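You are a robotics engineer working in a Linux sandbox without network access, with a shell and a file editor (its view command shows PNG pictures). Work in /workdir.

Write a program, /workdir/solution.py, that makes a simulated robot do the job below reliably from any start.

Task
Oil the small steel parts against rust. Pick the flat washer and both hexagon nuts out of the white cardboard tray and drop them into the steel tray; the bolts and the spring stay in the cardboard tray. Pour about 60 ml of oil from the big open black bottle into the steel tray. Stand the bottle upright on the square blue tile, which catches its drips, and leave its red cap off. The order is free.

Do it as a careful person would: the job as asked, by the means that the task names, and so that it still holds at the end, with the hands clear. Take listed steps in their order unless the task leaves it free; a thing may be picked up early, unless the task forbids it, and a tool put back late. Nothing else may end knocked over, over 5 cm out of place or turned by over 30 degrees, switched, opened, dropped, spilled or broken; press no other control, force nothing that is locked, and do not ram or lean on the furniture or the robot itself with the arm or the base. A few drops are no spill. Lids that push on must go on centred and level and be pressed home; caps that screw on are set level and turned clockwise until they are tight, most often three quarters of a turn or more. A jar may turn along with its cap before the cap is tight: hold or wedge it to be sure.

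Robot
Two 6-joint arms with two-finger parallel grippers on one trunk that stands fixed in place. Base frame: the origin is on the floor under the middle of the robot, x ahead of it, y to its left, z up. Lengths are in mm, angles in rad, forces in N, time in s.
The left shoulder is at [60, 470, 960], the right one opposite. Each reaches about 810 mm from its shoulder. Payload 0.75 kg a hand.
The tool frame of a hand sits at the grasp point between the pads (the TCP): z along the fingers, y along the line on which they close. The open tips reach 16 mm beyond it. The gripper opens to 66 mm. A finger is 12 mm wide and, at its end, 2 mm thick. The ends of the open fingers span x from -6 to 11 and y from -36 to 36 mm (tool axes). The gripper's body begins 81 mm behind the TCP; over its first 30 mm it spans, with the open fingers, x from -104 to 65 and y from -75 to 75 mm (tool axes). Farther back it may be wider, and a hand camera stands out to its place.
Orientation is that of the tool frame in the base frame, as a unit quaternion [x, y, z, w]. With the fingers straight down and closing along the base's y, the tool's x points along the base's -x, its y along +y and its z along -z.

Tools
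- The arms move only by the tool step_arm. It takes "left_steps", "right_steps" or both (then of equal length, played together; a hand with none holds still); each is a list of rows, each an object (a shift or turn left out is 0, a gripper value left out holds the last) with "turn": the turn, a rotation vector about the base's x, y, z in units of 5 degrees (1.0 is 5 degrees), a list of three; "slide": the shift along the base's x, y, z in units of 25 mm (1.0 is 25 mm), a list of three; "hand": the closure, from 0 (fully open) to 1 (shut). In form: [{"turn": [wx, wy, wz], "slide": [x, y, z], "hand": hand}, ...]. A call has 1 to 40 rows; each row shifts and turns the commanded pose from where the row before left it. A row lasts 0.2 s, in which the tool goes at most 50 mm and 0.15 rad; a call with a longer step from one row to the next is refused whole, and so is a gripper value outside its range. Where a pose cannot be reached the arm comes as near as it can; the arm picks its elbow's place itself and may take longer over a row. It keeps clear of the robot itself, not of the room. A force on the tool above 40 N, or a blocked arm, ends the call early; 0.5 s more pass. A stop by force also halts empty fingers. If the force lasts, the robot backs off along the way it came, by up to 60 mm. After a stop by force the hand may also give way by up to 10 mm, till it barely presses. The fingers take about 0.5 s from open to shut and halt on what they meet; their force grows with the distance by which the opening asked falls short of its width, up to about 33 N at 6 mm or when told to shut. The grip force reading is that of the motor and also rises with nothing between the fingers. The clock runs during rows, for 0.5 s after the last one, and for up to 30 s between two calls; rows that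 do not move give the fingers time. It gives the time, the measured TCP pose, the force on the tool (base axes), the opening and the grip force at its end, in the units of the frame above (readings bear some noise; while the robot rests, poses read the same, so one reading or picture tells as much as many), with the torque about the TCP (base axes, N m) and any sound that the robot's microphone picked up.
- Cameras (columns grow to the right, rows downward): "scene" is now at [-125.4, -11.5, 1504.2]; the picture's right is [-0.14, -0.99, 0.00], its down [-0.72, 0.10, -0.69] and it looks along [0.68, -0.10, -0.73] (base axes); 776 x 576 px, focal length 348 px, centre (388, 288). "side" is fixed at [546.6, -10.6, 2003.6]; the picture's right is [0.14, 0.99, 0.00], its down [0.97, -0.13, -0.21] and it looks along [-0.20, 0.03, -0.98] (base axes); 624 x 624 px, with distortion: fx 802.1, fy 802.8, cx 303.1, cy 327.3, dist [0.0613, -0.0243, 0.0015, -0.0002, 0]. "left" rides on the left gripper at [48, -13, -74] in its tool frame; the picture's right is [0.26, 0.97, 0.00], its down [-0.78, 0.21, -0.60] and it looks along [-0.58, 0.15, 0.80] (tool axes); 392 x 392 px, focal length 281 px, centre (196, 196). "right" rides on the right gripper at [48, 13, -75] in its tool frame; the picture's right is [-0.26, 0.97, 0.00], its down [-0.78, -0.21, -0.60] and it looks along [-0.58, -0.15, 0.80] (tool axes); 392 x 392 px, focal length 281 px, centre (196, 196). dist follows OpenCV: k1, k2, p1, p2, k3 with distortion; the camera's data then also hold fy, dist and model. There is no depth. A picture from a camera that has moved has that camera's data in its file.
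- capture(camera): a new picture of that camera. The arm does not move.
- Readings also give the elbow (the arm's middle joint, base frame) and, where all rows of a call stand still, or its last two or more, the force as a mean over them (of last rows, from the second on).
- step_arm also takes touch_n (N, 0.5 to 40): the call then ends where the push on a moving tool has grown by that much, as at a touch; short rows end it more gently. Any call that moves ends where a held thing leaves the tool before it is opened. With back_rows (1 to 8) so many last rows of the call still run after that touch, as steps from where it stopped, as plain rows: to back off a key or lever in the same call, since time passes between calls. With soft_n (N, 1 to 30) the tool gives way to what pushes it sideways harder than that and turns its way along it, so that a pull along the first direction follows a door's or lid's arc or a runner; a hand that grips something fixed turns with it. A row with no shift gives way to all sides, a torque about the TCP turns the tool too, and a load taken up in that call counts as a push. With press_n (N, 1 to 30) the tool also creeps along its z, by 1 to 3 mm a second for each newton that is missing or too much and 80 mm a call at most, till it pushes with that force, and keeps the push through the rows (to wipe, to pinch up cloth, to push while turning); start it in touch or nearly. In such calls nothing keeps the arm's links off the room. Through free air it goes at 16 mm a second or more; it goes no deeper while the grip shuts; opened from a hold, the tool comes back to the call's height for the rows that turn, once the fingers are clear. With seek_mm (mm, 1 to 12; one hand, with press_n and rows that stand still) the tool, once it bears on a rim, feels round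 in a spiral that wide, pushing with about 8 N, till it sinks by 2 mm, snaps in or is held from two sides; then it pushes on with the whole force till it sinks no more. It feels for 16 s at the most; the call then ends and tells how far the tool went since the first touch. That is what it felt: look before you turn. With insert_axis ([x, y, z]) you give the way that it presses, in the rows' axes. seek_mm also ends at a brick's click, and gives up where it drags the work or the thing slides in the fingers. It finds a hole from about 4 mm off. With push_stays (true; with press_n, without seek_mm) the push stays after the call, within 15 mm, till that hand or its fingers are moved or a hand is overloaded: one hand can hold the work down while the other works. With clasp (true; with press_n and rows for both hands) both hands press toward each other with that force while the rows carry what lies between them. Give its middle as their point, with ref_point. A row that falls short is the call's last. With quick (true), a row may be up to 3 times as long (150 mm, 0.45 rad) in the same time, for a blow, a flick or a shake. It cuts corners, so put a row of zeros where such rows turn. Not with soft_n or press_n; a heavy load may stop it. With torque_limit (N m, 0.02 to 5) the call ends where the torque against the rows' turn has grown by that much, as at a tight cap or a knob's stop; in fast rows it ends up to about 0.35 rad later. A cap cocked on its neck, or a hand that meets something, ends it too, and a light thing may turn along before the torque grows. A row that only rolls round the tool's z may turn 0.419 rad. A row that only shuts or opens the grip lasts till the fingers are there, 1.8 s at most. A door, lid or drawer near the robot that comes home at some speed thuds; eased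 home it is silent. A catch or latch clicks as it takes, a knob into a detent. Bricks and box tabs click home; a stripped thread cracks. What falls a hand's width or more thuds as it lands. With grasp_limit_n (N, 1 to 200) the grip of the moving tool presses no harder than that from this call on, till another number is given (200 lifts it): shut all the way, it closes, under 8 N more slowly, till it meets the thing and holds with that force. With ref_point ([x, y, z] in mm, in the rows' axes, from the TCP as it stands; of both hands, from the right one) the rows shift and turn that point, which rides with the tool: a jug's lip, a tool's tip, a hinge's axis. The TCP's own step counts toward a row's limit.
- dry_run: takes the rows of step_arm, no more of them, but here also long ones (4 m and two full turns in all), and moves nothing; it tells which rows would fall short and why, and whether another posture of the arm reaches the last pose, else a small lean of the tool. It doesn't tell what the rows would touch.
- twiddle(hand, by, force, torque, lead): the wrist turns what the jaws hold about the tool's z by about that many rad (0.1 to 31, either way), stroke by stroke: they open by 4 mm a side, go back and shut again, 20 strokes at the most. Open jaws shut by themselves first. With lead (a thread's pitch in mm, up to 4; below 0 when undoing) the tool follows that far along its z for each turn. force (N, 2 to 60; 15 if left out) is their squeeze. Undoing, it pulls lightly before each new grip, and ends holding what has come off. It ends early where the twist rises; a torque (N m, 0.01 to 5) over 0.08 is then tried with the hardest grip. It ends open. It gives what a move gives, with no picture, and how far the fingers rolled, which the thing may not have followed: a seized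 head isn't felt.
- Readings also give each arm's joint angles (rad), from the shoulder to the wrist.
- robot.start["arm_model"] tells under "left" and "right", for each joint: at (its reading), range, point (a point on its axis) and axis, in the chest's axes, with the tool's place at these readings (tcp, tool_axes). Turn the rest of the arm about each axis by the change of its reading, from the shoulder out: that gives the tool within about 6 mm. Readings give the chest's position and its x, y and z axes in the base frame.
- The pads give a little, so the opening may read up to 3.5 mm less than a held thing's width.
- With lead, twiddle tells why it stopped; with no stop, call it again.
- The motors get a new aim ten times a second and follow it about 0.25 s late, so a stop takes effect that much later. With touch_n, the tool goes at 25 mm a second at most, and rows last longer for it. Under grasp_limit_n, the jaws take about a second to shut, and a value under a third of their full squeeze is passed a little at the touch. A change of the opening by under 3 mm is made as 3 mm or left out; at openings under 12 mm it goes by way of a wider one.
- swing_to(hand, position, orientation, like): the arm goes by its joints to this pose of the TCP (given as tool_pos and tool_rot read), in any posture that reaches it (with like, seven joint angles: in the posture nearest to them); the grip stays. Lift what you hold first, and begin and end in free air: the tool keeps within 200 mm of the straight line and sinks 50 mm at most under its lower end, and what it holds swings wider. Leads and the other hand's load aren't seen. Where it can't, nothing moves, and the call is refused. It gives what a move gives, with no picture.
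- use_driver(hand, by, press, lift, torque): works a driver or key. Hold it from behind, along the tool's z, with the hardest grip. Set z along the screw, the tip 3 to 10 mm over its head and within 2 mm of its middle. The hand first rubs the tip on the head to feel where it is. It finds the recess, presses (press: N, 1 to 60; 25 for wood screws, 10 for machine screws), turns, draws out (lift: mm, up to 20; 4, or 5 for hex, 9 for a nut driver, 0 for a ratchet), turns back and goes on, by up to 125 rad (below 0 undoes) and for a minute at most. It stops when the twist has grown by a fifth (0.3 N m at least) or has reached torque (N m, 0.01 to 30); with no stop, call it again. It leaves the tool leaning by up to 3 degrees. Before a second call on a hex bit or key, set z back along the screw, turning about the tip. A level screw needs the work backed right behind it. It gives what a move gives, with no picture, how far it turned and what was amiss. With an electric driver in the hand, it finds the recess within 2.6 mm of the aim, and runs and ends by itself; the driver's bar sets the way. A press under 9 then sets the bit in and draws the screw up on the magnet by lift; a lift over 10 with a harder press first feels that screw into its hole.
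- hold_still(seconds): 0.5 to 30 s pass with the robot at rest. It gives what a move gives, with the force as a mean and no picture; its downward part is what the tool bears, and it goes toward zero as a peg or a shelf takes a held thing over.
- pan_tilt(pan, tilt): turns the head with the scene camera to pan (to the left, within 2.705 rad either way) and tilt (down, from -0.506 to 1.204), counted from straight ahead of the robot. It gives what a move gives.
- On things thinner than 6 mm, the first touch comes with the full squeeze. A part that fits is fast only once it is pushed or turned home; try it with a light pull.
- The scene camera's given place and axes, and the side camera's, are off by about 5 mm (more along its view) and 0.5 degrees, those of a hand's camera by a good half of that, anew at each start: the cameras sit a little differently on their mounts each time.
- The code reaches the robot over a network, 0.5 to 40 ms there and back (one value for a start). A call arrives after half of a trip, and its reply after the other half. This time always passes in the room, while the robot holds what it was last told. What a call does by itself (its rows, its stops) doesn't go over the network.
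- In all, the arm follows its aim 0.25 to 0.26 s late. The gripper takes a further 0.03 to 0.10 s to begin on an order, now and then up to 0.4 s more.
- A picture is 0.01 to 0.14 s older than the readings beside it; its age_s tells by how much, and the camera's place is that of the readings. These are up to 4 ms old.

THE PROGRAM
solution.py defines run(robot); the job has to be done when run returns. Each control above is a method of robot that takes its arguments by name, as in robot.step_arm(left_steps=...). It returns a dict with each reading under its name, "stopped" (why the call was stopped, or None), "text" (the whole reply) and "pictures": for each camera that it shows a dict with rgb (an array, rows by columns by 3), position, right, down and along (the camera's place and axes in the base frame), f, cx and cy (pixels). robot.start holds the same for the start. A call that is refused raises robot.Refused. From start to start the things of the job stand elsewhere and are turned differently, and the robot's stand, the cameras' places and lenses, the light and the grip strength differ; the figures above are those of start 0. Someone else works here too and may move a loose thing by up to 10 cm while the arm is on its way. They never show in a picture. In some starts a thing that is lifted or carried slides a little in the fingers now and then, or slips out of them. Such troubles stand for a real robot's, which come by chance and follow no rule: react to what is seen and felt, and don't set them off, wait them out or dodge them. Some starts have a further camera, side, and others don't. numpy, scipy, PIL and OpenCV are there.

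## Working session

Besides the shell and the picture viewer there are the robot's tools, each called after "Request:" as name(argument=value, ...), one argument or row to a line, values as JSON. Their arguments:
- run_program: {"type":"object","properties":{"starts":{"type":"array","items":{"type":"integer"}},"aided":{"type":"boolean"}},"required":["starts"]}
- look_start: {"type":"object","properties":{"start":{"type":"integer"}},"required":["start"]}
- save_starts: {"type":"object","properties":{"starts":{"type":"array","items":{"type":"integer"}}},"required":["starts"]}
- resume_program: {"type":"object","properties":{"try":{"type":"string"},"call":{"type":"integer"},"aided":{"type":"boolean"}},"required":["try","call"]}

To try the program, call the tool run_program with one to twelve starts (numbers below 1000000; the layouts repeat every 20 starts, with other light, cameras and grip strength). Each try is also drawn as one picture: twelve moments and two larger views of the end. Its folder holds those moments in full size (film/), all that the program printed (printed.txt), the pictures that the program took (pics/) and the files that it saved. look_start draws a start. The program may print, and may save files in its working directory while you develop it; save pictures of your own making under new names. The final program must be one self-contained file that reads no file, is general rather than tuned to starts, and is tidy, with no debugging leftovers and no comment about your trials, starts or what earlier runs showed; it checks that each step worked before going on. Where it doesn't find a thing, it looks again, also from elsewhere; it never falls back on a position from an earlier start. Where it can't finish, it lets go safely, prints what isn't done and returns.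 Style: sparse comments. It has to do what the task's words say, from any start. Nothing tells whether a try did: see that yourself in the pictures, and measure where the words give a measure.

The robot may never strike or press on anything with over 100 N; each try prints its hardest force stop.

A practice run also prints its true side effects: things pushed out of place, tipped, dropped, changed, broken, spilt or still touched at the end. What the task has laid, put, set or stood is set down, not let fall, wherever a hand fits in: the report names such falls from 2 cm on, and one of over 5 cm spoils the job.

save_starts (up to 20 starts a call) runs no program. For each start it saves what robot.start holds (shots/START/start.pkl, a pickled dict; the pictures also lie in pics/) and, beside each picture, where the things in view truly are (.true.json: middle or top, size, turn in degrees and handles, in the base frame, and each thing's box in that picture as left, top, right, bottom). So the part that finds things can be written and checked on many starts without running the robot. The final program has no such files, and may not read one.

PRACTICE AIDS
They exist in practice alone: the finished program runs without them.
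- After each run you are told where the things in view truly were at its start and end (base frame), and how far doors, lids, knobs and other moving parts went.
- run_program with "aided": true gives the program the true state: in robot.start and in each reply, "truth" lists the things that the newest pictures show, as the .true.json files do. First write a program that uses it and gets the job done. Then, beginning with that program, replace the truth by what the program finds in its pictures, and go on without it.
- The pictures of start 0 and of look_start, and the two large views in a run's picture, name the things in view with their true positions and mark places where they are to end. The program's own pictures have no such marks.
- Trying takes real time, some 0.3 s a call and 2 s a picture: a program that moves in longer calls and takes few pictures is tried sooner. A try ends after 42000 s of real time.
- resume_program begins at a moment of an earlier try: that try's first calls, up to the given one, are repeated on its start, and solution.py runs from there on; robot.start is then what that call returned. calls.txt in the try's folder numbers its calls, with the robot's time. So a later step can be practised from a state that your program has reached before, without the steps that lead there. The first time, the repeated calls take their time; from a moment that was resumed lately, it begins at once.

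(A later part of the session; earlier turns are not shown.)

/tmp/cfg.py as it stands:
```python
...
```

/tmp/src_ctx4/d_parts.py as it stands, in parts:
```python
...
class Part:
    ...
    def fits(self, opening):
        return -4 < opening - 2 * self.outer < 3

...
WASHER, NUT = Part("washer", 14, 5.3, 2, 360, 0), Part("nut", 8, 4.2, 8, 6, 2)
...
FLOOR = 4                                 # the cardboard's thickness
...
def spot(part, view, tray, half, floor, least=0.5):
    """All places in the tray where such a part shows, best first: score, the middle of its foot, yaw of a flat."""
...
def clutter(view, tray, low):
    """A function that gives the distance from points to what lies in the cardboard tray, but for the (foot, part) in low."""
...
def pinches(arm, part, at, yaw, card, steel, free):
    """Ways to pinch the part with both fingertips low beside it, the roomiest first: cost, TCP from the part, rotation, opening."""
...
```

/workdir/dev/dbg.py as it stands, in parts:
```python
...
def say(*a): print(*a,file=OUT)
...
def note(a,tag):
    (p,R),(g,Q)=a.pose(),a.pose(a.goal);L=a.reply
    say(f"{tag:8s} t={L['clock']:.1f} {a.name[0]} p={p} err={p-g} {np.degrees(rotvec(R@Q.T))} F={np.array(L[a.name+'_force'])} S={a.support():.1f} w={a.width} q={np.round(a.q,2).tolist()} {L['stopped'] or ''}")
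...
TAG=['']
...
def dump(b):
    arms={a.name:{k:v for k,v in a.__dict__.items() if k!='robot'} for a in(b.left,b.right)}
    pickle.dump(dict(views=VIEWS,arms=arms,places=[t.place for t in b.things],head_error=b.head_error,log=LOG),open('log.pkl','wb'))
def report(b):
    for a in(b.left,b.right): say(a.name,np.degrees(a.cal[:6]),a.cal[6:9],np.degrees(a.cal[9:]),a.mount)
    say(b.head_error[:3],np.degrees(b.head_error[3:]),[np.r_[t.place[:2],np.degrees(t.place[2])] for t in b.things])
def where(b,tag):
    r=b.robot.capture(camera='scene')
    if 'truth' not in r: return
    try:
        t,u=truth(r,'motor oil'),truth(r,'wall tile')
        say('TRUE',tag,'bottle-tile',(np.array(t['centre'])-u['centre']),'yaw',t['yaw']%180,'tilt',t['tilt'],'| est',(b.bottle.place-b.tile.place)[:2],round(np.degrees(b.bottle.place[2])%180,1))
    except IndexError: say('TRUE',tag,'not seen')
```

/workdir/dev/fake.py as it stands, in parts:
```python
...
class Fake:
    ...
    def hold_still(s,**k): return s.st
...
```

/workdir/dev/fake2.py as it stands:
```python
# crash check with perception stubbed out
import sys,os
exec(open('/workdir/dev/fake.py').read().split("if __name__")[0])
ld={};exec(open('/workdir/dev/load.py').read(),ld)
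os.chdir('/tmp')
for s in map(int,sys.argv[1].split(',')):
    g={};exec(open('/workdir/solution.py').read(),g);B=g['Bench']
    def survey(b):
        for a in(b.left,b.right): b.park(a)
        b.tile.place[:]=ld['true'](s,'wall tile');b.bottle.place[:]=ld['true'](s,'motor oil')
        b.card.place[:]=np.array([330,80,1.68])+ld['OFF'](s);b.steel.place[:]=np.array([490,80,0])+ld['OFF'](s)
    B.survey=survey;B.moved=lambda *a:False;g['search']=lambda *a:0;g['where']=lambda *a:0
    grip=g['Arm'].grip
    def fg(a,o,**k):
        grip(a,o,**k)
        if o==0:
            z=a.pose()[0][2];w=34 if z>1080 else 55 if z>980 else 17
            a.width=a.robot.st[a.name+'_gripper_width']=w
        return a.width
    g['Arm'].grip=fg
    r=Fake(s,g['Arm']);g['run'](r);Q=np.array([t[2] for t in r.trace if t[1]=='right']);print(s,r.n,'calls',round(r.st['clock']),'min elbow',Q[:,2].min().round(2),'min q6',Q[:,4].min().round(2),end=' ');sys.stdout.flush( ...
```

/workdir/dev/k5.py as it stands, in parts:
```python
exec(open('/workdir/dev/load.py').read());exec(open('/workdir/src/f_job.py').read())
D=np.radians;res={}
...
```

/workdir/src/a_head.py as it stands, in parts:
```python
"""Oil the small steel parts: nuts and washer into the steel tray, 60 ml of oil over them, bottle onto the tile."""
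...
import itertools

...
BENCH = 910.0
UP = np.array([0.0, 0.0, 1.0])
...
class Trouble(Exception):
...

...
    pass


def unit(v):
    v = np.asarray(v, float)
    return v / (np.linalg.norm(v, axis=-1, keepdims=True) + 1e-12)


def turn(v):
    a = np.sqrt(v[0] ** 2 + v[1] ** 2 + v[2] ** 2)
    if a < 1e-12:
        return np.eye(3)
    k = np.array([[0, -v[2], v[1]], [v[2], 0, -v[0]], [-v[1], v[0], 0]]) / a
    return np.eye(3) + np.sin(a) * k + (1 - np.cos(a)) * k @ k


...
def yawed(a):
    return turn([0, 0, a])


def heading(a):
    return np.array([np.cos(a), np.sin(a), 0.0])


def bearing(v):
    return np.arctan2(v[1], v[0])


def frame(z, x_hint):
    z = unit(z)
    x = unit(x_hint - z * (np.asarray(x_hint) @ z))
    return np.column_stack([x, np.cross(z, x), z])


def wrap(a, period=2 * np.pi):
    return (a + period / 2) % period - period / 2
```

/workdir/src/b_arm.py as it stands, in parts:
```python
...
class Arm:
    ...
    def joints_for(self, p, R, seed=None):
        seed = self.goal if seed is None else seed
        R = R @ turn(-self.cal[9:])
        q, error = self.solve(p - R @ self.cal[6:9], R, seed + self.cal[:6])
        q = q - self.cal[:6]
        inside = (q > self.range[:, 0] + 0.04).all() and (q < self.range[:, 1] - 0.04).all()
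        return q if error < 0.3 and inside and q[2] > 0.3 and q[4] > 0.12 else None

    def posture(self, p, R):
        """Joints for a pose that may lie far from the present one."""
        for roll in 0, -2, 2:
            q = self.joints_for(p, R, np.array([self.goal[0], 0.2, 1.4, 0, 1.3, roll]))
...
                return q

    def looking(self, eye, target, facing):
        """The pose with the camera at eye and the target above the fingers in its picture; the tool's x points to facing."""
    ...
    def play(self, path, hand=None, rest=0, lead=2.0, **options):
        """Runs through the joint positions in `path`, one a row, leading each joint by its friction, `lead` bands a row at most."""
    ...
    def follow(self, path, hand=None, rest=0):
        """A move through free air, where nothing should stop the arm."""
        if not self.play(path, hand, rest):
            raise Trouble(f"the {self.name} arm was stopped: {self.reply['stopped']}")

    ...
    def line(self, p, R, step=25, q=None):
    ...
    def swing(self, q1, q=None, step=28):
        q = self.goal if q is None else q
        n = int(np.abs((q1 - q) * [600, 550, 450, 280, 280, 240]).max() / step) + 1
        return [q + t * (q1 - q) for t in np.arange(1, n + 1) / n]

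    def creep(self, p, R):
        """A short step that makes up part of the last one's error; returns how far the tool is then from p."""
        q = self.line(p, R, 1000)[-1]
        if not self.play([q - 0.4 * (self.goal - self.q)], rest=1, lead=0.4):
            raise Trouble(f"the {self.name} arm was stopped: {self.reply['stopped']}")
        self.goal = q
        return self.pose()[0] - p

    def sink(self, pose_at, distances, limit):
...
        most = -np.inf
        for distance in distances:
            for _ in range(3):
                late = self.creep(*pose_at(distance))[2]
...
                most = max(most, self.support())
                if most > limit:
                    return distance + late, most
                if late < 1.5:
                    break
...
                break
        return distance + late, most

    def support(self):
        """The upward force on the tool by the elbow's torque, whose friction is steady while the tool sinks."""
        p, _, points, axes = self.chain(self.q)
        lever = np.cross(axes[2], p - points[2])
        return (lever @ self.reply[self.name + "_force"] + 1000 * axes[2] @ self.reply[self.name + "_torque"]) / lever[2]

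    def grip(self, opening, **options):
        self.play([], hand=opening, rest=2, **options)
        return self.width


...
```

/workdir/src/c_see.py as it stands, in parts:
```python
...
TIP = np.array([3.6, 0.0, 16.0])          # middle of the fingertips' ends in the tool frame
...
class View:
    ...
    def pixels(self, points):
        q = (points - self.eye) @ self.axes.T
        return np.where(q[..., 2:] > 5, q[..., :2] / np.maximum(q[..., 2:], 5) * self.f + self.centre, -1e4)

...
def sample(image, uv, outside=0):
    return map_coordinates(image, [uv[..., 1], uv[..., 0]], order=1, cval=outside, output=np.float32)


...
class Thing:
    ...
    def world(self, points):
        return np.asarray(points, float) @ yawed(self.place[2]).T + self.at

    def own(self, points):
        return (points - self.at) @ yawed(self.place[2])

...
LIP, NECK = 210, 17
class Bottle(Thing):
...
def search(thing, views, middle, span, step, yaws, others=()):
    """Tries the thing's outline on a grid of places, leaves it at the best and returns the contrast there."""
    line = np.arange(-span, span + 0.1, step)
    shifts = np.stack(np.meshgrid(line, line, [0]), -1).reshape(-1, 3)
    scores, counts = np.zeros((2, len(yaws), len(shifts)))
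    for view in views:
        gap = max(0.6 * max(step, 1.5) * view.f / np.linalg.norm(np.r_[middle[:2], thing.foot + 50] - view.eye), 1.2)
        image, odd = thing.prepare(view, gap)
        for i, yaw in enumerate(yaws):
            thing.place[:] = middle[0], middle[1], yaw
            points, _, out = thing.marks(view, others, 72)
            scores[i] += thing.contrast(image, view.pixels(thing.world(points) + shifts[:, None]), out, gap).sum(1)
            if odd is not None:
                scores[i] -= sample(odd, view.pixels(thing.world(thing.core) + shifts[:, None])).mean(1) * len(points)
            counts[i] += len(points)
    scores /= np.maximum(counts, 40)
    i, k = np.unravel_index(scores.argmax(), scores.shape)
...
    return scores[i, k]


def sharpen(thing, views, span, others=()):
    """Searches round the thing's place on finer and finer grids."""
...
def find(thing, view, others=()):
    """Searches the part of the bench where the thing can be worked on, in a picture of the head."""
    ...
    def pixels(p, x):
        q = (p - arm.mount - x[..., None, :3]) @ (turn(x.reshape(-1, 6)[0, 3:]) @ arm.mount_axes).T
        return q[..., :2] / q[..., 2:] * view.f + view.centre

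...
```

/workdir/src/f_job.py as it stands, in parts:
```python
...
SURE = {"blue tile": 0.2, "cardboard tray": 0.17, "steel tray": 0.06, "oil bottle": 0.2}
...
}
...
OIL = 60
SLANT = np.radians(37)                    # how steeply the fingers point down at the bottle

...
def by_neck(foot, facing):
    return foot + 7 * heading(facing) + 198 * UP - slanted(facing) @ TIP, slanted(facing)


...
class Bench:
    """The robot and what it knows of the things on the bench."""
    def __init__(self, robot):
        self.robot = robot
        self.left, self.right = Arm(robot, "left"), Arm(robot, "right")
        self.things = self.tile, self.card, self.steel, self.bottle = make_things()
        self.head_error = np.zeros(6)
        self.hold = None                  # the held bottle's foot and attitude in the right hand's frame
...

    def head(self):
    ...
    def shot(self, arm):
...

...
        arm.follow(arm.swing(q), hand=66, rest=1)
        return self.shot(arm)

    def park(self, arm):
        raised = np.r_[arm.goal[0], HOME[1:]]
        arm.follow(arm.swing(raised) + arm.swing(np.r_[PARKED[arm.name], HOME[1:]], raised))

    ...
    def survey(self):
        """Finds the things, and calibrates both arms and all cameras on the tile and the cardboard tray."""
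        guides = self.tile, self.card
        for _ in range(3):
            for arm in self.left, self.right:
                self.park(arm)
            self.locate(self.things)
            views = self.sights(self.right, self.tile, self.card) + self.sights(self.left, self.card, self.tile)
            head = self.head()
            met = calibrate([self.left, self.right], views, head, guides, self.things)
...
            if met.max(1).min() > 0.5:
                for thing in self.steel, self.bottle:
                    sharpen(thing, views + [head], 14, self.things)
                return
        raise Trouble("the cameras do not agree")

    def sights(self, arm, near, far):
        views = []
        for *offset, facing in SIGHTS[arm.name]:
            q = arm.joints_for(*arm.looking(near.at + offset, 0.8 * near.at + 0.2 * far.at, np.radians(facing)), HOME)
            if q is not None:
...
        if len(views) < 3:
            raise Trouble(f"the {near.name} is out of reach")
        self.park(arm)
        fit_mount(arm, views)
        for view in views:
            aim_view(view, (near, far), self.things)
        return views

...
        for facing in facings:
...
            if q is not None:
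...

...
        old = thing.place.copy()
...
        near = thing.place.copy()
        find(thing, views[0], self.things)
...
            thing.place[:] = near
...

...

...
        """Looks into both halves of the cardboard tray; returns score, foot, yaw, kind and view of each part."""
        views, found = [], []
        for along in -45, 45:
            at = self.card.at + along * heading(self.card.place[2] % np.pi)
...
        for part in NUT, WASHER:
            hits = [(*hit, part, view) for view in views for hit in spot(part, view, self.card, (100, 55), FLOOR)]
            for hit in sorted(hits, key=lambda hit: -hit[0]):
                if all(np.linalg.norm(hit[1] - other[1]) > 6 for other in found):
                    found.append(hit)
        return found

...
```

```bash
cd /workdir && ls src && cp -r src /tmp/src_ctx4 && python3 - <<'EOF'
import re
def sub(f,old,new):
    s=open(f).read();assert s.count(old)==1,(f,old,s.count(old));open(f,'w').write(s.replace(old,new))
f='/workdir/src/b_arm.py'
sub(f,"q[2] > 0.33 and q[4] > 0.2 else None","q[2] > 0.3 and q[4] > 0.12 else None")
sub(f,"""            if q is not None:
                return q

    def looking""","""            if q is not None and q[2] > 0.36 and q[4] > 0.22:
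                return q

    def looking""")
sub(f,'''        """Creeps through pose_at(distance) until the support passes limit; returns the height left and the most support felt."""''',
'''        """Creeps through pose_at(distance) until it stalls or the support passes limit; returns the height left and the most support."""''')
sub(f,"""                note(self,f'd{distance}')
""","""                note(self,f'd{distance}') #D
""")
sub(f,"""                if late < 1.5:
                    break
""","""                if late < 1.5:
                    break
            if late > 3.2:
                break
""")
f='/workdir/src/c_see.py'
sub(f,"gap = max(0.6 * step * view.f","gap = max(0.6 * max(step, 1.5) * view.f")
sub(f,"""    thing.place[:] = middle[0] + shifts[k, 0], middle[1] + shifts[k, 1], yaws[i]
""","""    thing.place[:] = middle[0] + shifts[k, 0], middle[1] + shifts[k, 1], wrap(yaws[i], thing.period)
""")
EOF
cat > src/e_oil.py <<'EOF'
# ---------------------------------------------------------------- oil

PAN_FLOOR = 44                            # the steel tray's floor above the bench
ML_PER_TINT = 0.009                       # oil on a square millimetre of that floor, by how much it yellows it


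def linear(rgb):
    return np.where(rgb > 10.3, ((rgb / 255 + 0.055) / 1.055) ** 2.4, rgb / 3294.6) + 1e-4


class Gauge:
    """Tells the oil in the steel tray by its colour, against pictures of the dry tray from a camera that stands still."""

    def __init__(self, view, tray):
        x, y = np.meshgrid(np.arange(-128, 129, 2), np.arange(-78, 79, 2))
        self.uv = view.pixels(tray.world(np.dstack([x, y, np.full_like(x, PAN_FLOOR)])))
        self.around = np.uint8(view.rgb.max(2) < 200)
        cv2.fillConvexPoly(self.around, cv2.convexHull(np.int32(self.uv.reshape(-1, 2))), 0)
        self.first = linear(cv2.GaussianBlur(view.rgb, (0, 0), 1.5))
        self.dry = [self.floor(view)]

    def floor(self, view):
        """The floor's colours at the first picture's exposure."""
        light = linear(cv2.GaussianBlur(view.rgb, (0, 0), 1.5))
        light /= np.median((light / self.first)[self.around > 0], 0)
        return np.dstack([sample(light[..., k], self.uv, 1) for k in range(3)]) ** (1 / 2.2)

    def read(self, view):
        floor = self.floor(view)
        ratio = floor / np.mean(self.dry[-7:-2] or self.dry, 0)
        tint = np.minimum(ratio[..., :2].mean(2) - ratio[..., 2], 0.5)
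        wet = cv2.morphologyEx(np.uint8(tint > 0.07), cv2.MORPH_OPEN, np.ones((4, 4)))
        amount = 4 * ML_PER_TINT * (tint * wet).sum()
        if amount < 0.2:
            self.dry.append(floor)
        return amount


EOF
python3 - <<'EOF'
s=open('/workdir/src/f_job.py').read()
head=s[:s.index("    def look(self")]
head=head.replace("""            say('met', met.max(1).round(2).tolist())
""","""            say('met', met.max(1).round(2).tolist()) #D
""").replace("                    say(sharpen(thing, views + [head], 14, self.things))\n","                    sharpen(thing, views + [head], 14, self.things)\n")
head=head.replace("""SLANT = np""","""# The same for the bottle, from the arm's line to it.
BOTTLE_SIGHTS = [(-140, 110, 360, 140), (-140, -110, 360, 220), (-260, 90, 320, 140), (-260, -90, 320, 220), (-330, 0, 300, 180)]
CLEAR = BENCH + 320                       # the right hand's height over the bottle
OIL = 60
SLANT = np""")
head=head.replace("""        self.hold = None                  # the held bottle's foot and attitude in the right hand's frame
""","""        self.hold = None                  # the held bottle's foot and attitude in the right hand's frame
        self.gauge, self.poured = None, 0.0
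""")
head=head.replace("""            if q is not None:
                arm.follow(arm.swing(q), hand=66, rest=1)
                views.append(self.shot(arm))
        if len(views) < 3:""","""            if q is not None:
                views.append(self.shot_from(arm, q))
        if len(views) < 3:""")
head=head.replace("""    def park(self, arm):""","""    def shot_from(self, arm, q):
        arm.follow(arm.swing(q), hand=66, rest=1)
        return self.shot(arm)

    def park(self, arm):""")
body='''    def look(self, eye, target, facings=(185, 205, 225, 245, 265)):
        """A picture from the left hand's camera at eye, with the first of the headings (degrees) that can be reached."""
        for facing in facings:
            q = self.left.posture(*self.left.looking(eye, target, np.radians(facing)))
            if q is not None:
                return self.shot_from(self.left, q)
        raise Trouble(f"the left camera cannot get to {np.round(eye)}")

    def moved(self, thing, views):
        """Takes the thing's place anew, from views that begin with the head's; returns whether it has been moved."""
        old = thing.place.copy()
        here = [sharpen(thing, views, span, self.things) for span in (14, 6)][-1]
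        near = thing.place.copy()
        find(thing, views[0], self.things)
        there = [sharpen(thing, views, span, self.things) for span in (14, 6)][-1]
        say('moved?',thing.name,round(here,3),round(there,3),(near-old)[:2],np.degrees(wrap(near-old,thing.period))[2].round(1),(thing.place-old)[:2]) #D
        if there < 1.1 * here:
            thing.place[:] = near
        if max(here, there) < 0.6 * SURE[thing.name]:
            thing.place[:] = old
            raise Trouble(f"the {thing.name} is not to be seen")
        return np.linalg.norm((thing.place - old)[:2]) > 10 or abs(wrap(thing.place[2] - old[2], thing.period)) > 0.25

    # ------------------------------------------------------------ nuts and washer

    def parts_in_card(self, aside):
        """Looks into both halves of the cardboard tray; returns score, foot, yaw, kind and view of each part."""
        views, found = [], []
        for along in -45, 45:
            at = self.card.at + along * heading(self.card.place[2] % np.pi)
            views.append(self.look(at + [-35, 0, 240] + aside, at + [-10, 0, 0]))
        for part in NUT, WASHER:
            hits = [(*hit, part, view) for view in views for hit in spot(part, view, self.card, (100, 55), FLOOR)]
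            for hit in sorted(hits, key=lambda hit: -hit[0]):
                if all(np.linalg.norm(hit[1] - other[1]) > 6 for other in found):
                    found.append(hit)
        return found

    def parts_in_steel(self, aside, least):
        """What looks like a part in the steel tray: its kind and its place in the tray's frame."""
        view = self.look(self.steel.at + [-110, 20, 260] + aside, self.steel.at + [-60, 0, PAN_FLOOR], (205, 225, 245, 265))
        return [(part, self.steel.own(at)) for part in (NUT, WASHER)
                for _, at, _ in spot(part, view, self.steel, (124, 73), PAN_FLOOR, least)]

    def pinch(self, at, yaw, part, free):
        """Picks the part up; returns whether it is between the fingers, which end above the trays."""
        arm = self.left
        for cost, offset, R, opening in pinches(arm, part, at, yaw, self.card, self.steel, free)[:200]:
            above = arm.posture(at + offset - 125 * R[:, 2], R)
            if cost < 3 and above is not None and arm.joints_for(at + offset, R, above) is not None:
                break
        else:
            raise Trouble(f"the fingers have no room round a {part.name}")
        say('pinch',part.name,at,round(cost,2),np.degrees(np.arctan2(R[1,0],R[0,0])).round(),R[:,2]*100,round(opening,1)) #D

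        def short(distance):
            return at + offset - distance * R[:, 2], R

        arm.follow(arm.swing(above), hand=opening - 7 * (part is WASHER))
        arm.follow(arm.line(*short(36), 15), rest=1)
        note(arm,'hover') #D
        seen = [hit[1] for hit in spot(part, self.shot(arm), self.card, (100, 55), FLOOR) if np.linalg.norm(hit[1] - at) < 5]
        say('seen',[s-at for s in seen]) #D
        if seen:
            at = seen[0]
            limit = arm.sink(short, (30, 24, 19, 15), 25)[1] + 4
            height = arm.sink(short, (11, 8, 5), limit)[0]
            if part is WASHER and height < 7:
                # Its neighbours would wedge the fingers up off the floor: nudge them aside.
                arm.grip(opening + 7)
                arm.grip(opening)
                height = arm.sink(short, (3, 1.5, 0, -1, -2, -3), limit)[0]
            elif height < 7:
                height = arm.sink(short, (2.5, 0), limit)[0]
            if height < 0.55 * part.height:
                arm.grip(0)
                note(arm,'grip');self.shot(arm) #D
                if not part.fits(arm.width):
                    arm.grip(opening)
        for distance, step in (40, 6), (125, 20):
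            arm.play(arm.line(*short(distance), step)) or arm.follow(arm.line(*short(distance), step))
        note(arm,'lifted');self.shot(arm) #D
        return bool(seen) and part.fits(arm.width)

    def drop(self, part, number):
        """Lets the held part go a little above the steel tray's floor."""
        arm = self.left
        at = self.steel.world([(-80, -30, 0), (-80, 5, 0), (-50, -15, 0)][number % 3])
        R = frame(0.3 * unit((at - arm.shoulder) * [1, 1, 0]) - UP, arm.pose()[1][:, 0])
        above = at - R @ TIP + 120 * UP
        if arm.play(arm.line(above, R, 20)) and part.fits(arm.width):
            arm.play(arm.line(above - 56 * UP, R, 12), rest=1)
        note(arm,'drop');self.shot(arm) #D
        arm.grip(2 * part.outer + 10)
        arm.follow(arm.line(above, R))

    def move_parts(self):
        asides, dropped = [(0, 0, 0), (-25, 30, -10), (20, -25, 0), (-20, -30, -20)], 0
        self.look(self.card.at + [-40, 60, 330], self.card.at)
        strangers = [at for _, at in self.parts_in_steel(asides[0], 0.35)]
        for _ in range(12):
            found = self.parts_in_card(asides[0])
            say([(round(h[0],2),h[3].name,h[1]) for h in found]) #D
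            if found:
                _, at, yaw, part, view = found[0]
                low = [(at, part)] + [(hit[1], WASHER) for hit in found if hit[3] is WASHER]
                if self.pinch(at, yaw, part, clutter(view, self.card, low)):
                    self.drop(part, dropped)
                    dropped += 1
                continue
            there = [part for part, at in self.parts_in_steel(asides[0], 0.55)
                     if all(np.linalg.norm((at - other)[:2]) > 10 for other in strangers)]
            say('in steel',[p.name for p in there],strangers) #D
            self.look(self.card.at + [-40, 60, 330], self.card.at)
            self.park(self.left)
            if there.count(NUT) >= 2 and WASHER in there:
                return
            asides.pop(0)
            if not asides:
                break
            head = self.head()
            for tray in self.card, self.steel:
                self.moved(tray, [head])
            self.look(self.card.at + [-40, 60, 330], self.card.at)
        raise Trouble("not all three show in the steel tray")

    # ------------------------------------------------------------ bottle

    def sight_bottle(self):
        """Measures the places of bottle and tile; returns how far apart they are."""
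        arm, bottle = self.right, self.bottle
        for _ in range(4):
            way = bearing(bottle.at - arm.shoulder)
            postures = [arm.posture(*arm.looking(bottle.at + yawed(way) @ offset, bottle.at + 120 * UP, way + np.radians(facing)))
                        for *offset, facing in BOTTLE_SIGHTS]
            views = [self.shot_from(arm, q) for q in [q for q in postures if q is not None][:2]]
            views.insert(0, self.head())
            moved = self.moved(bottle, views)
            self.moved(self.tile, views)
            apart = np.linalg.norm((bottle.place - self.tile.place)[:2])
            foot, bottle.foot = bottle.foot, BENCH + 8 * (apart < 75)
            where(self,'sighted') #D
            if not moved and foot == bottle.foot:
                return apart
        raise Trouble("the bottle does not stay in one place")

    def take(self, grasp, facing, stops, width):
        """Grips the bottle, looking at it again at each of the stops on the way in; returns whether it is held."""
        arm, bottle = self.right, self.bottle
        yaw = bottle.place[2]

        def short(distance):
            p, R = grasp(bottle.at, facing)
            return p - distance * R[:, 2], R

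        p, R = short(stops[0])
        above = arm.posture(np.r_[p[:2], CLEAR], R)
        if above is None:
            raise Trouble("the bottle is out of reach")
        arm.follow(arm.swing(above), hand=66)
        if self.moved(bottle, [self.head()]):
            return False
        for distance in stops:
            arm.follow(arm.line(*short(distance), 20), rest=1)
            note(arm,'pre') #D
            views = [self.head(), self.shot(arm)]
            if self.moved(bottle, views):
                break
            search(bottle, views, bottle.place.copy(), 4, 0.5, [yaw], self.things)
        else:
            if arm.sink(short, [d for d in (110, 98, 88, 76, 62, 48, 34, 20, 10, 4, 0) if d < stops[-1]], 30)[0] < 3:
                self.shot(arm) #D
                arm.grip(0)
                note(arm,'grip');self.shot(arm) #D
                if abs(arm.width - width) < 4:
                    p, R = arm.pose()
                    attitude = frame(UP - R[2, 1] * R[:, 1], heading(yaw) if grasp is by_neck else R[:, 2])
                    self.hold = R.T @ (bottle.at - p) * [1, 0, 1], R.T @ attitude
                    self.held_width, arm.load = arm.width, 3.0
                    return True
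        self.let_go()
        return False

    def let_go(self):
        arm = self.right
        self.hold, arm.load = None, 0.0
        arm.grip(66)
        p, R = arm.pose()
        back = arm.line(p - 115 * R[:, 2], R, 12)
        p = arm.pose(back[-1])[0]
        arm.follow(back + arm.line(np.r_[p[:2], max(p[2], CLEAR)], R, q=back[-1]))

    def holding(self, foot, attitude):
        """The right hand's pose with the held bottle's foot there."""
        R = attitude @ self.hold[1].T
        return foot - R @ self.hold[0], R

    def held(self):
        """Foot and attitude of the held bottle."""
        p, R = self.right.pose()
        return p + R @ self.hold[0], R @ self.hold[1]

    def carry(self, poses, step=12):
        arm = self.right
        for pose in poses:
            free = arm.play(arm.line(*self.holding(*pose), step))
            note(arm,'carry') #D
            self.check_grip()
            if not free:
                raise Trouble(f"the right arm was stopped: {arm.reply['stopped']}")

    def check_grip(self):
        if self.right.width < self.held_width - 8:
            self.bottle.place[:2] = self.held()[0][:2]
            self.let_go()
            raise Slip("the bottle slipped out of the fingers")

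    def set_down(self, yaw):
        """Lowers the bottle, which hangs over the tile, until the tile bears it."""
        def above(height):
            return self.tile.at + (8 + height) * UP, yawed(yaw)

        for _ in range(3):
            self.carry([above(18)])
            self.bottle.foot, self.bottle.place[:] = BENCH + 26, (*self.tile.place[:2], yaw)
            if not self.moved(self.tile, [self.head()]):
                break
        self.right.sink(lambda height: self.holding(*above(height)), [13, 10, 7, *np.arange(4.5, -14, -1.5)], 25)
        self.bottle.foot, self.bottle.place[:2] = BENCH + 8, self.held()[0][:2]
        self.let_go()

    def ready_yaw(self):
        """The bottle's yaw on the tile that suits the wrist for a grip from the side."""
        return bearing(self.tile.at - self.right.shoulder) - 0.26

    def lane(self):
        """The bottle's way to the tile, by the strip of bench beside the steel tray."""
        start, goal, (x, y, _) = self.bottle.at, self.tile.at, self.steel.at
        stops = [start]
        if start[0] > x - 60 > goal[0]:
            stops += [[start[0] - 30, np.clip(start[1], y - 270, y - 190), 0], [x - 95, np.clip(goal[1], y - 270, y - 190), 0]]
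        return np.array([[stop[0], stop[1], BENCH + 26] for stop in stops + [goal]])

    def shift_bottle(self):
        """Carries the bottle by its neck, low over the bench, onto the tile."""
        start = self.bottle.place[2]
        spin = wrap(self.ready_yaw() - start, np.pi)
        if self.take(by_neck, bearing(self.bottle.at - self.right.shoulder) - spin / 5, (125, 50), 2 * NECK):
            stops = self.lane()
            self.carry([(stop, yawed(start)) for stop in stops[:-1]] + [(stops[-1], yawed(start + spin))], 10)
            self.set_down(start + spin)

    def onto_tile(self, turned=False):
        for _ in range(6):
            if self.sight_bottle() < 13 and not (turned and abs(wrap(self.bottle.place[2] - self.ready_yaw(), np.pi)) > 0.2):
                return
            with contextlib.suppress(Slip):
                self.shift_bottle()
        raise Trouble("it could not be brought there")

    # ------------------------------------------------------------ pouring

    def spout(self):
        return self.steel.world([-55, -22, 0])

    def tipped(self, tilt):
        """Foot and attitude of the held bottle at that tilt (degrees), on its way from the tile to over the steel tray, clear of the rim."""
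        share = np.clip(tilt / 55, 0, 1)
        yaw = share * (bearing(self.spout() - self.right.shoulder) - 0.17) + (1 - share) * self.ready_yaw()
        attitude = turn(-np.radians(tilt) * heading(yaw)) @ yawed(yaw)
        hand = (np.array(list(itertools.product((-104, 65), (-75, 75), (-81, -111)))) - self.hold[0]) @ self.hold[1]
        lowest = (np.vstack([hand, *self.bottle.parts]) @ attitude[2]).min()
        lip = share * self.spout() + (1 - share) * (self.tile.at + attitude @ [0, NECK, 0])
        return np.r_[(lip - attitude @ [0, NECK, LIP])[:2], BENCH + 104 - lowest], attitude

    def watch(self):
        """Brings the left camera over the steel tray."""
        for _ in range(3):
            self.park(self.left)
            head = self.head()
            self.look(self.card.at + [-40, 60, 330], self.card.at)
            view = self.look(self.steel.at + [-120, 120, 300], self.steel.at + [-10, 15, PAN_FLOOR], (160, 175, 145, 190))
            if not self.moved(self.steel, [head, view]):
                return view
        raise Trouble("the steel tray does not stay in one place")

    def trickle(self, tilt):
        """Tips the bottle on from that tilt, keeping the stream thin, until enough has run; returns the tilt then."""
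        arm, times, amounts = self.right, [], []
        while tilt < 125:
            arm.creep(*self.holding(*self.tipped(tilt)))
            self.check_grip()
            self.poured = self.gauge.read(self.shot(self.left))
            times, amounts = times[-3:] + [arm.reply["clock"]], amounts[-3:] + [self.poured]
            rate = np.polyfit(times, amounts, 1)[0] if len(times) > 2 else 0
            say('tilt',round(tilt,2),round(np.degrees(np.arccos(self.held()[1][2,2])),2),arm.reply['clock'],round(self.poured,1),round(rate,2)) #D
            if self.poured + 1.5 * max(rate, 0) > OIL:
                return tilt
            if self.poured < 0.5:
                tilt += np.clip((90 - tilt) / 8, 0.35, 2)
            else:
                tilt += np.clip(0.12 * (np.clip((OIL - self.poured) / 10, 1, 2.5) - rate), -0.8, 0.3)
        return tilt

    def pour(self):
        self.watch()
        for _ in range(4):
            self.onto_tile(turned=True)
            if self.take(by_body, self.ready_yaw() + wrap(self.bottle.place[2] - self.ready_yaw(), np.pi), (125,), 55):
                break
        else:
            raise Trouble("the bottle could not be gripped")
        where(self,'held') #D
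        self.carry([(self.held()[0] + 30 * UP, self.held()[1])] + [self.tipped(tilt) for tilt in (0, 15, 30, 43, 55, 64)])
        where(self,'tipped');TAG[0]='pour' #D
        self.gauge = Gauge(self.shot(self.left), self.steel)
        tilt = 66
        for _ in range(3):
            tilt = self.trickle(tilt)
            self.carry([self.tipped(tilt - 12)], 25)
            self.right.read(self.robot.hold_still(seconds=8))
            self.poured = self.gauge.read(self.shot(self.left))
            say('poured',self.poured) #D
            if self.poured > OIL - 5 or tilt >= 125:
                break
            tilt -= 2
        TAG[0]='back' #D
        self.put_back()
        if abs(self.poured - OIL) > 12:
            raise Trouble(f"the steel tray holds about {self.poured:.0f} ml")

    def put_back(self):
        """Rights the bottle, which is held from the side, and stands it on the tile."""
        tilt = np.degrees(np.arccos(self.held()[1][2, 2]))
        self.carry([self.tipped(t) for t in (100, 80, 64, 55, 43, 30, 15) if t < tilt] + [self.tipped(0)])
        self.set_down(self.ready_yaw())
'''
open('/workdir/src/f_job.py','w').write(head+body)
s=open('/workdir/src/a_head.py').read()
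s=s.replace("import itertools","import contextlib\nimport itertools").replace("""def unit(v):""","""class Slip(Trouble):
    pass


def unit(v):""")
open('/workdir/src/a_head.py','w').write(s)
EOF
cat > dev/e11.py <<'EOF'
# calibration: pour a target (0 = none), then dump the rest on the bench so that the spill report measures it
def dump_rest(b):
    r=b.right
    def pose(t):
        foot,att=b.tipped(t);return foot+[-20,-150,70],att
    b.carry([(b.tipped(60)[0]+70*UP,b.tipped(60)[1]),pose(60),pose(85),pose(100),pose(115),pose(128)])
    b.robot.hold_still(seconds=30);b.robot.hold_still(seconds=15)
    b.carry([pose(100),pose(60),pose(40)])
def run(robot):
    global OIL
    b=Bench(robot);l,r=b.left,b.right
    back=b.put_back
    def put_back():
        if TARGET:
            for k in range(3): r.read(robot.hold_still(seconds=6));TAG[0]='after';say('after',b.gauge.read(b.shot(l)))
        TAG[0]='back';dump_rest(b);back()
    b.put_back=put_back
    OIL=TARGET
    if not TARGET: b.trickle=lambda t:70
    try:
        b.survey();report(b);where(b,'start')
        if PARTS: TAG[0]='parts';b.move_parts()
        TAG[0]='bottle';b.pour()
        TAG[0]='end';b.onto_tile();b.park(r);b.park(l)
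    except Trouble as e: say('TROUBLE',e);print('TROUBLE',e)
    finally: dump(b)
EOF
echo "TARGET,PARTS=0,False" > /tmp/cfg.py; dev/mk.sh dev/e11.py /tmp/cfg.py
python3 - <<'EOF'
s=open('/workdir/dev/fake2.py').read()
s=s.replace("B.stays=lambda *a:True","B.moved=lambda *a:False;g['search']=lambda *a:0;g['where']=lambda *a:0").replace("w=31 if","w=34 if")
open('/workdir/dev/fake2.py','w').write(s)
EOF
time python3 dev/fake2.py 0,1,2,3,4,5,6,7,8,9,10,11,12,13,14,15,16,17,18,19
```

```text
a_head.py
b_arm.py
c_see.py
d_parts.py
f_job.py
TROUBLE the right arm cannot reach [ 548.   37. 1160.]
0 70 calls 95 min elbow 0.56 min q6 0.42 TROUBLE the right arm cannot reach [ 548.   37. 1160.]
1 99 calls 162 min elbow 0.73 min q6 0.41 
2 99 calls 158 min elbow 0.75 min q6 0.43 
3 99 calls 163 min elbow 1.01 min q6 0.42 
4 99 calls 165 min elbow 0.62 min q6 0.41 
5 104 calls 163 min elbow 0.63 min q6 0.4 
6 99 calls 164 min elbow 0.36 min q6 0.45 
TROUBLE the right arm cannot reach [ 243.  -95. 1230.]
7 39 calls 61 min elbow 1.2 min q6 0.65 TROUBLE the right arm cannot reach [ 243.  -95. 1230.]
8 99 calls 164 min elbow 0.41 min q6 0.41 
9 99 calls 162 min elbow 0.62 min q6 0.41 
10 99 calls 165 min elbow 1.02 min q6 0.48 
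11 99 calls 165 min elbow 1.01 min q6 0.42 
12 99 calls 168 min elbow 1.02 min q6 0.47 
13 99 calls 165 min elbow 1.01 min q6 0.41 
14 99 calls 160 min elbow 1.02 min q6 0.46 
15 104 calls 164 min elbow 0.89 min q6 0.4 
16 99 calls 161 min elbow 0.66 min q6 0.45 
17 99 calls 162 min elbow 0.57 min q6 0.42 
18 99 calls 157 min elbow 1.01 min q6 0.41 
19 99 calls 167 min elbow 0.48 min q6 0.44 
real	0m19.366s
user	0m18.795s
sys	0m0.608s
```

```bash
cd /workdir && python3 - <<'EOF'
def sub(f,old,new):
    s=open(f).read();assert s.count(old)==1,(f,old,s.count(old));open(f,'w').write(s.replace(old,new))
f='/workdir/src/f_job.py'
sub(f,'''        start = self.bottle.place[2]
        spin = wrap(self.ready_yaw() - start, np.pi)
        if self.take(by_neck, bearing(self.bottle.at - self.right.shoulder) - spin / 5, (125, 50), 2 * NECK):
''','''        arm, start = self.right, self.bottle.place[2]

        def reaches(foot, facing):
            p, R = by_neck(foot, facing)
            points = p + 30 * UP, np.r_[(p - 135 * R[:, 2])[:2], CLEAR + 10]
            return all(arm.posture(point, R) is not None for point in points)

        here, there = (bearing(thing.at - arm.shoulder) for thing in (self.bottle, self.tile))
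        for spin, share in itertools.product(wrap(self.ready_yaw() - start, np.pi) * np.array([1, 0.5, 0]), (0.4, 0.25, 0.55, 0.1)):
            facing = here + share * (there - spin - here)
            if reaches(self.bottle.at, facing) and reaches(self.tile.at, facing + spin):
                break
        if self.take(by_neck, facing, (125, 50), 2 * NECK):
''')
sub('/workdir/src/b_arm.py',"q[2] > 0.36 and q[4] > 0.22","q[2] > 0.42 and q[4] > 0.22")
sub('/workdir/dev/e11.py',"[(b.tipped(60)[0]+70*UP,b.tipped(60)[1]),pose(60)","[(b.tipped(60)[0]+[-60,-50,70],b.tipped(60)[1]),pose(60)")
sub('/workdir/dev/e11.py',"foot+[-20,-150,70]","foot+[-35,-150,70]")
EOF
dev/mk.sh dev/e11.py /tmp/cfg.py; python3 dev/fake2.py 0,1,2,3,4,5,6,7,8,9,10,11,12,13,14,15,16,17,18,19
```

```text
0 105 calls 161 min elbow 0.56 min q6 0.39 
1 99 calls 161 min elbow 0.73 min q6 0.41 
2 99 calls 158 min elbow 0.75 min q6 0.43 
3 99 calls 163 min elbow 1.05 min q6 0.42 
4 99 calls 165 min elbow 0.89 min q6 0.41 
5 104 calls 163 min elbow 0.89 min q6 0.4 
6 99 calls 160 min elbow 1.19 min q6 0.45 
7 106 calls 169 min elbow 0.94 min q6 0.4 
8 102 calls 164 min elbow 1.0 min q6 0.41 
9 99 calls 161 min elbow 0.89 min q6 0.41 
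10 99 calls 165 min elbow 1.17 min q6 0.48 
11 99 calls 165 min elbow 1.08 min q6 0.42 
12 99 calls 167 min elbow 0.97 min q6 0.47 
13 99 calls 165 min elbow 1.01 min q6 0.41 
14 99 calls 159 min elbow 1.2 min q6 0.46 
15 104 calls 164 min elbow 0.89 min q6 0.4 
16 99 calls 161 min elbow 0.66 min q6 0.45 
17 100 calls 163 min elbow 0.57 min q6 0.42 
18 99 calls 157 min elbow 1.01 min q6 0.41 
19 99 calls 165 min elbow 0.48 min q6 0.44 
```

Request:
run_program(
  starts=[0,3,7,14],
  aided=true,
)

```text
start 0: the program ran to its end; ended at 204 s after 118 calls; force stops 1, the hardest at 40 N; side effects: oil bottle tipped; oil bottle is still touched; picture: runs/017_start0/film.png
truly, at the start (base frame, mm): M10 washer middle [370.0, 179.0, 915.0], turned -83.0 degrees; steel parts tray middle [540.0, 130.0, 973.0], turned 180.0 degrees; M10 nut middle [347.0, 101.0, 918.0], turned -85.0 degrees; M10 nut middle [363.0, 209.0, 918.0], turned -86.0 degrees; motor oil bottle middle [543.0, -85.0, 1021.0], turned -148.0 degrees; wall tile middle [367.0, -124.0, 914.0], turned 12.0 degrees; front catch of the bit case middle [417.0, 388.0, 1166.0], turned to -0.0 degrees (shut 0.0, open 80.0); M8 x 40 bolt middle [337.0, 193.0, 921.0], turned -80.0 degrees; M8 x 40 bolt middle [345.0, 139.0, 921.0], turned -80.0 degrees; 30 mm spring middle [369.0, 143.0, 921.0], turned -88.0 degrees; cardboard parts tray middle [380.0, 130.0, 930.0], turned -84.0 degrees; bit case lid middle [500.0, 359.0, 1033.0], turned to -0.0 degrees (shut 0.0, open 88.0); M6 x 20 bolt middle [349.0, 70.0, 920.0], turned -81.0 degrees; M8 x 30 bolt middle [503.0, 179.0, 962.0], turned 177.0 degrees; lid middle [450.0, 310.0, 921.0], turned -180.0 degrees; rear catch of the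 bit case middle [583.0, 388.0, 1166.0], turned to -0.0 degrees (shut 0.0, open 80.0)
truly, at the end (base frame, mm): M10 washer middle [370.0, 179.0, 915.0], turned -83.0 degrees; steel parts tray middle [540.0, 130.0, 973.0], turned 180.0 degrees; M10 nut middle [347.0, 101.0, 918.0], turned -85.0 degrees; M10 nut middle [363.0, 209.0, 918.0], turned -86.0 degrees; motor oil bottle middle [543.0, 42.0, 1071.0], turned -135.0 degrees; wall tile middle [367.0, -124.0, 914.0], turned 12.0 degrees; 42 mm ball bearing middle [547.0, 163.0, 961.0], turned 177.0 degrees; M8 x 30 bolt middle [503.0, 179.0, 962.0], turned 177.0 degrees; bit case lid middle [500.0, 359.0, 1033.0], turned to -0.0 degrees (shut 0.0, open 88.0); front catch of the bit case middle [417.0, 388.0, 1166.0], turned to -0.0 degrees (shut 0.0, open 80.0); rear catch of the bit case middle [583.0, 388.0, 1166.0], turned to -0.0 degrees (shut 0.0, open 80.0); orange rag middle [720.0, 52.0, 942.0], turned -70.0 degrees; lid middle [450.0, 310.0, 921.0], turned -180.0 degrees; cardboard parts tray middle [380.0, 130.0, 930.0], turned -84.0 degrees; 30 mm spring middle [369.0, 143.0, 921.0], turned -88.0 degrees; bit case middle [500.0, 424.0, 1052.0], turned -90.0 degrees
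truly, parts that move: front catch of the bit case turns from 0 (shut) to 80 (open) degrees: -0 at the start, -0 to -0 on the way, -0 at the end; bit case lid turns from 0 (shut) to 88 (open) degrees: -0 at the start, -0 to -0 on the way, -0 at the end; rear catch of the bit case turns from 0 (shut) to 80 (open) degrees: -0 at the start, -0 to -0 on the way, -0 at the end; far bench drawer slides from 0 (shut) to 416 (open) mm: 0 at the start, 0 to 0 on the way, 0 at the end
TROUBLE the right arm was stopped: stopped in row 4 (right hand): the force on the tool passed its limit at 40 N (the readings are from after the stop); the commanded pose is now the measured one

start 3: the program ran to its end; ended at 322 s after 158 calls; force stops 0; side effects: spilled 189 ml or g; something was spilt; picture: runs/017_start3/film.png
truly, at the start (base frame, mm): M10 washer middle [320.0, 129.0, 915.0], turned -83.0 degrees; steel parts tray middle [490.0, 80.0, 973.0], turned 180.0 degrees; M10 nut middle [313.0, 159.0, 918.0], turned -86.0 degrees; motor oil bottle middle [511.0, -106.0, 1021.0], turned -72.0 degrees; wall tile middle [346.0, -198.0, 914.0], turned 169.0 degrees; front catch of the bit case middle [367.0, 338.0, 1166.0], turned to -0.0 degrees (shut 0.0, open 80.0); bit case middle [450.0, 374.0, 1052.0], turned -90.0 degrees; oil filter middle [350.0, 590.0, 945.0], turned -180.0 degrees; bit case lid middle [450.0, 309.0, 1033.0], turned to -0.0 degrees (shut 0.0, open 88.0); rear catch of the bit case middle [533.0, 338.0, 1166.0], turned to -0.0 degrees (shut 0.0, open 80.0); planter trough middle [548.0, -470.0, 985.0], turned -90.0 degrees; threadlock bottle middle [350.0, 700.0, 945.0], turned -180.0 degrees; lid middle [400.0, 260.0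, 921.0], turned -180.0 degrees; brake pad middle [470.0, 647.0, 915.0], turned -180.0 degrees; M8 x 30 bolt middle [453.0, 129.0, 962.0], turned 177.0 degrees; grease tin middle [350.0, 850.0, 957.0], turned -180.0 degrees
truly, at the end (base frame, mm): M10 washer middle [320.0, 129.0, 915.0], turned -83.0 degrees; steel parts tray middle [490.0, 80.0, 973.0], turned 180.0 degrees; M10 nut middle [313.0, 159.0, 918.0], turned -86.0 degrees; motor oil bottle middle [346.0, -196.0, 1029.0], turned -151.0 degrees; wall tile middle [346.0, -198.0, 914.0], turned 169.0 degrees; front catch of the bit case middle [367.0, 338.0, 1166.0], turned to -0.0 degrees (shut 0.0, open 80.0); bit case middle [450.0, 374.0, 1052.0], turned -90.0 degrees; bit case lid middle [450.0, 309.0, 1033.0], turned to -0.0 degrees (shut 0.0, open 88.0); rear catch of the bit case middle [533.0, 338.0, 1166.0], turned to -0.0 degrees (shut 0.0, open 80.0); lid middle [400.0, 260.0, 921.0], turned -180.0 degrees; planter trough middle [548.0, -470.0, 985.0], turned -90.0 degrees; M8 x 40 bolt middle [295.0, 89.0, 921.0], turned -80.0 degrees; oil filter middle [350.0, 590.0, 945.0], turned -180.0 degrees; 30 mm spring middle [319.0, 93.0, 921.0], turned -88.0 degrees; cardboard parts tray middle [330.0, 80.0, 930.0], turned -84.0 degrees; M8 x 30 bolt middle [453.0, 129.0, 962.0], turned 177.0 degrees
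truly, parts that move: front catch of the bit case turns from 0 (shut) to 80 (open) degrees: -0 at the start, -0 to -0 on the way, -0 at the end; bit case lid turns from 0 (shut) to 88 (open) degrees: -0 at the start, -0 to -0 on the way, -0 at the end; rear catch of the bit case turns from 0 (shut) to 80 (open) degrees: -0 at the start, -0 to -0 on the way, -0 at the end; far bench drawer slides from 0 (shut) to 416 (open) mm: 0 at the start, 0 to 0 on the way, -0 at the end

start 7: the program ran to its end; ended at 330 s after 161 calls; force stops 0; side effects: spilled 181 ml or g; something was spilt; picture: runs/017_start7/film.png
truly, at the start (base frame, mm): M10 washer middle [320.0, 129.0, 915.0], turned -83.0 degrees; steel parts tray middle [490.0, 80.0, 973.0], turned 180.0 degrees; M10 nut middle [297.0, 51.0, 918.0], turned -85.0 degrees; M10 nut middle [313.0, 159.0, 918.0], turned -86.0 degrees; motor oil bottle middle [550.0, -181.0, 1021.0], turned -67.0 degrees; wall tile middle [325.0, -144.0, 914.0], turned 73.0 degrees; front catch of the bit case middle [367.0, 338.0, 1166.0], turned to -0.0 degrees (shut 0.0, open 80.0); bit case middle [450.0, 374.0, 1052.0], turned -90.0 degrees; oil filter middle [350.0, 590.0, 945.0], turned -180.0 degrees; bit case lid middle [450.0, 309.0, 1033.0], turned to -0.0 degrees (shut 0.0, open 88.0); rear catch of the bit case middle [533.0, 338.0, 1166.0], turned to -0.0 degrees (shut 0.0, open 80.0); planter trough middle [548.0, -470.0, 985.0], turned -90.0 degrees; threadlock bottle middle [350.0, 700.0, 945.0], turned -180.0 degrees; lid middle [400.0, 260.0, 921.0], turned -180.0 degrees; brake pad middle [470.0, 647.0, 915.0], turned -180.0 degrees; M8 x 40 bolt middle [287.0, 143.0, 921.0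], turned -80.0 degrees
truly, at the end (base frame, mm): M10 washer middle [319.0, 129.0, 915.0], turned -83.0 degrees; steel parts tray middle [488.0, 80.0, 973.0], turned 180.0 degrees; M10 nut middle [296.0, 51.0, 918.0], turned -84.0 degrees; M10 nut middle [312.0, 159.0, 918.0], turned -86.0 degrees; motor oil bottle middle [323.0, -140.0, 1029.0], turned -144.0 degrees; wall tile middle [325.0, -144.0, 914.0], turned 73.0 degrees; front catch of the bit case middle [367.0, 338.0, 1166.0], turned to -0.0 degrees (shut 0.0, open 80.0); bit case lid middle [450.0, 309.0, 1033.0], turned to -0.0 degrees (shut 0.0, open 88.0); bit case middle [450.0, 374.0, 1052.0], turned -90.0 degrees; rear catch of the bit case middle [533.0, 338.0, 1166.0], turned to -0.0 degrees (shut 0.0, open 80.0); M8 x 40 bolt middle [287.0, 143.0, 921.0], turned -80.0 degrees; lid middle [400.0, 260.0, 921.0], turned -180.0 degrees; planter trough middle [548.0, -470.0, 985.0], turned -90.0 degrees; M8 x 40 bolt middle [295.0, 89.0, 921.0], turned -80.0 degrees; 30 mm spring middle [319.0, 93.0, 921.0], turned -88.0 degrees; cardboard parts tray middle [330.0, 80.0, 930.0], turned -84.0 degrees
truly, parts that move: front catch of the bit case turns from 0 (shut) to 80 (open) degrees: -0 at the start, -0 to -0 on the way, -0 at the end; bit case lid turns from 0 (shut) to 88 (open) degrees: -0 at the start, -0 to -0 on the way, -0 at the end; rear catch of the bit case turns from 0 (shut) to 80 (open) degrees: -0 at the start, -0 to -0 on the way, -0 at the end; far bench drawer slides from 0 (shut) to 416 (open) mm: 0 at the start, 0 to 0 on the way, 0 at the end

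start 14: the program ran to its end; ended at 324 s after 159 calls; force stops 0; side effects: spilled 190 ml or g; something was spilt; picture: runs/017_start14/film.png
truly, at the start (base frame, mm): M10 washer middle [320.0, 129.0, 915.0], turned -83.0 degrees; steel parts tray middle [490.0, 80.0, 973.0], turned 180.0 degrees; M10 nut middle [297.0, 51.0, 918.0], turned -85.0 degrees; M10 nut middle [313.0, 159.0, 918.0], turned -86.0 degrees; motor oil bottle middle [575.0, -184.0, 1021.0], turned 13.0 degrees; wall tile middle [347.0, -263.0, 914.0], turned 169.0 degrees; front catch of the bit case middle [367.0, 338.0, 1166.0], turned to -0.0 degrees (shut 0.0, open 80.0); bit case middle [450.0, 374.0, 1052.0], turned -90.0 degrees; oil filter middle [350.0, 590.0, 945.0], turned -180.0 degrees; bit case lid middle [450.0, 309.0, 1033.0], turned to -0.0 degrees (shut 0.0, open 88.0); rear catch of the bit case middle [533.0, 338.0, 1166.0], turned to -0.0 degrees (shut 0.0, open 80.0); planter trough middle [548.0, -470.0, 985.0], turned -90.0 degrees; threadlock bottle middle [350.0, 700.0, 945.0], turned -180.0 degrees; lid middle [400.0, 260.0, 921.0], turned -180.0 degrees; brake pad middle [470.0, 647.0, 915.0], turned -180.0 degrees; M8 x 40 bolt middle [287.0, 143.0, 921.0], turned -80.0 degrees
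truly, at the end (base frame, mm): M10 washer middle [319.0, 129.0, 915.0], turned -83.0 degrees; steel parts tray middle [489.0, 80.0, 973.0], turned 180.0 degrees; M10 nut middle [296.0, 51.0, 918.0], turned -84.0 degrees; M10 nut middle [313.0, 159.0, 918.0], turned -86.0 degrees; motor oil bottle middle [346.0, -260.0, 1029.0], turned 22.0 degrees; wall tile middle [347.0, -263.0, 914.0], turned 169.0 degrees; front catch of the bit case middle [367.0, 338.0, 1166.0], turned to -0.0 degrees (shut 0.0, open 80.0); bit case middle [450.0, 374.0, 1052.0], turned -90.0 degrees; bit case lid middle [450.0, 309.0, 1033.0], turned to -0.0 degrees (shut 0.0, open 88.0); rear catch of the bit case middle [533.0, 338.0, 1166.0], turned to -0.0 degrees (shut 0.0, open 80.0); lid middle [400.0, 260.0, 921.0], turned -180.0 degrees; M8 x 40 bolt middle [287.0, 143.0, 921.0], turned -80.0 degrees; planter trough middle [548.0, -470.0, 985.0], turned -90.0 degrees; M8 x 40 bolt middle [295.0, 89.0, 921.0], turned -80.0 degrees; oil filter middle [350.0, 590.0, 945.0], turned -180.0 degrees; 30 mm spring middle [319.0, 93.0, 921.0], turned -88.0 degrees
truly, parts that move: front catch of the bit case turns from 0 (shut) to 80 (open) degrees: -0 at the start, -0 to -0 on the way, -0 at the end; bit case lid turns from 0 (shut) to 88 (open) degrees: -0 at the start, -0 to -0 on the way, -0 at the end; rear catch of the bit case turns from 0 (shut) to 80 (open) degrees: -0 at the start, -0 to -0 on the way, -0 at the end; far bench drawer slides from 0 (shut) to 416 (open) mm: 0 at the start, 0 to 0 on the way, 0 at the end
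```

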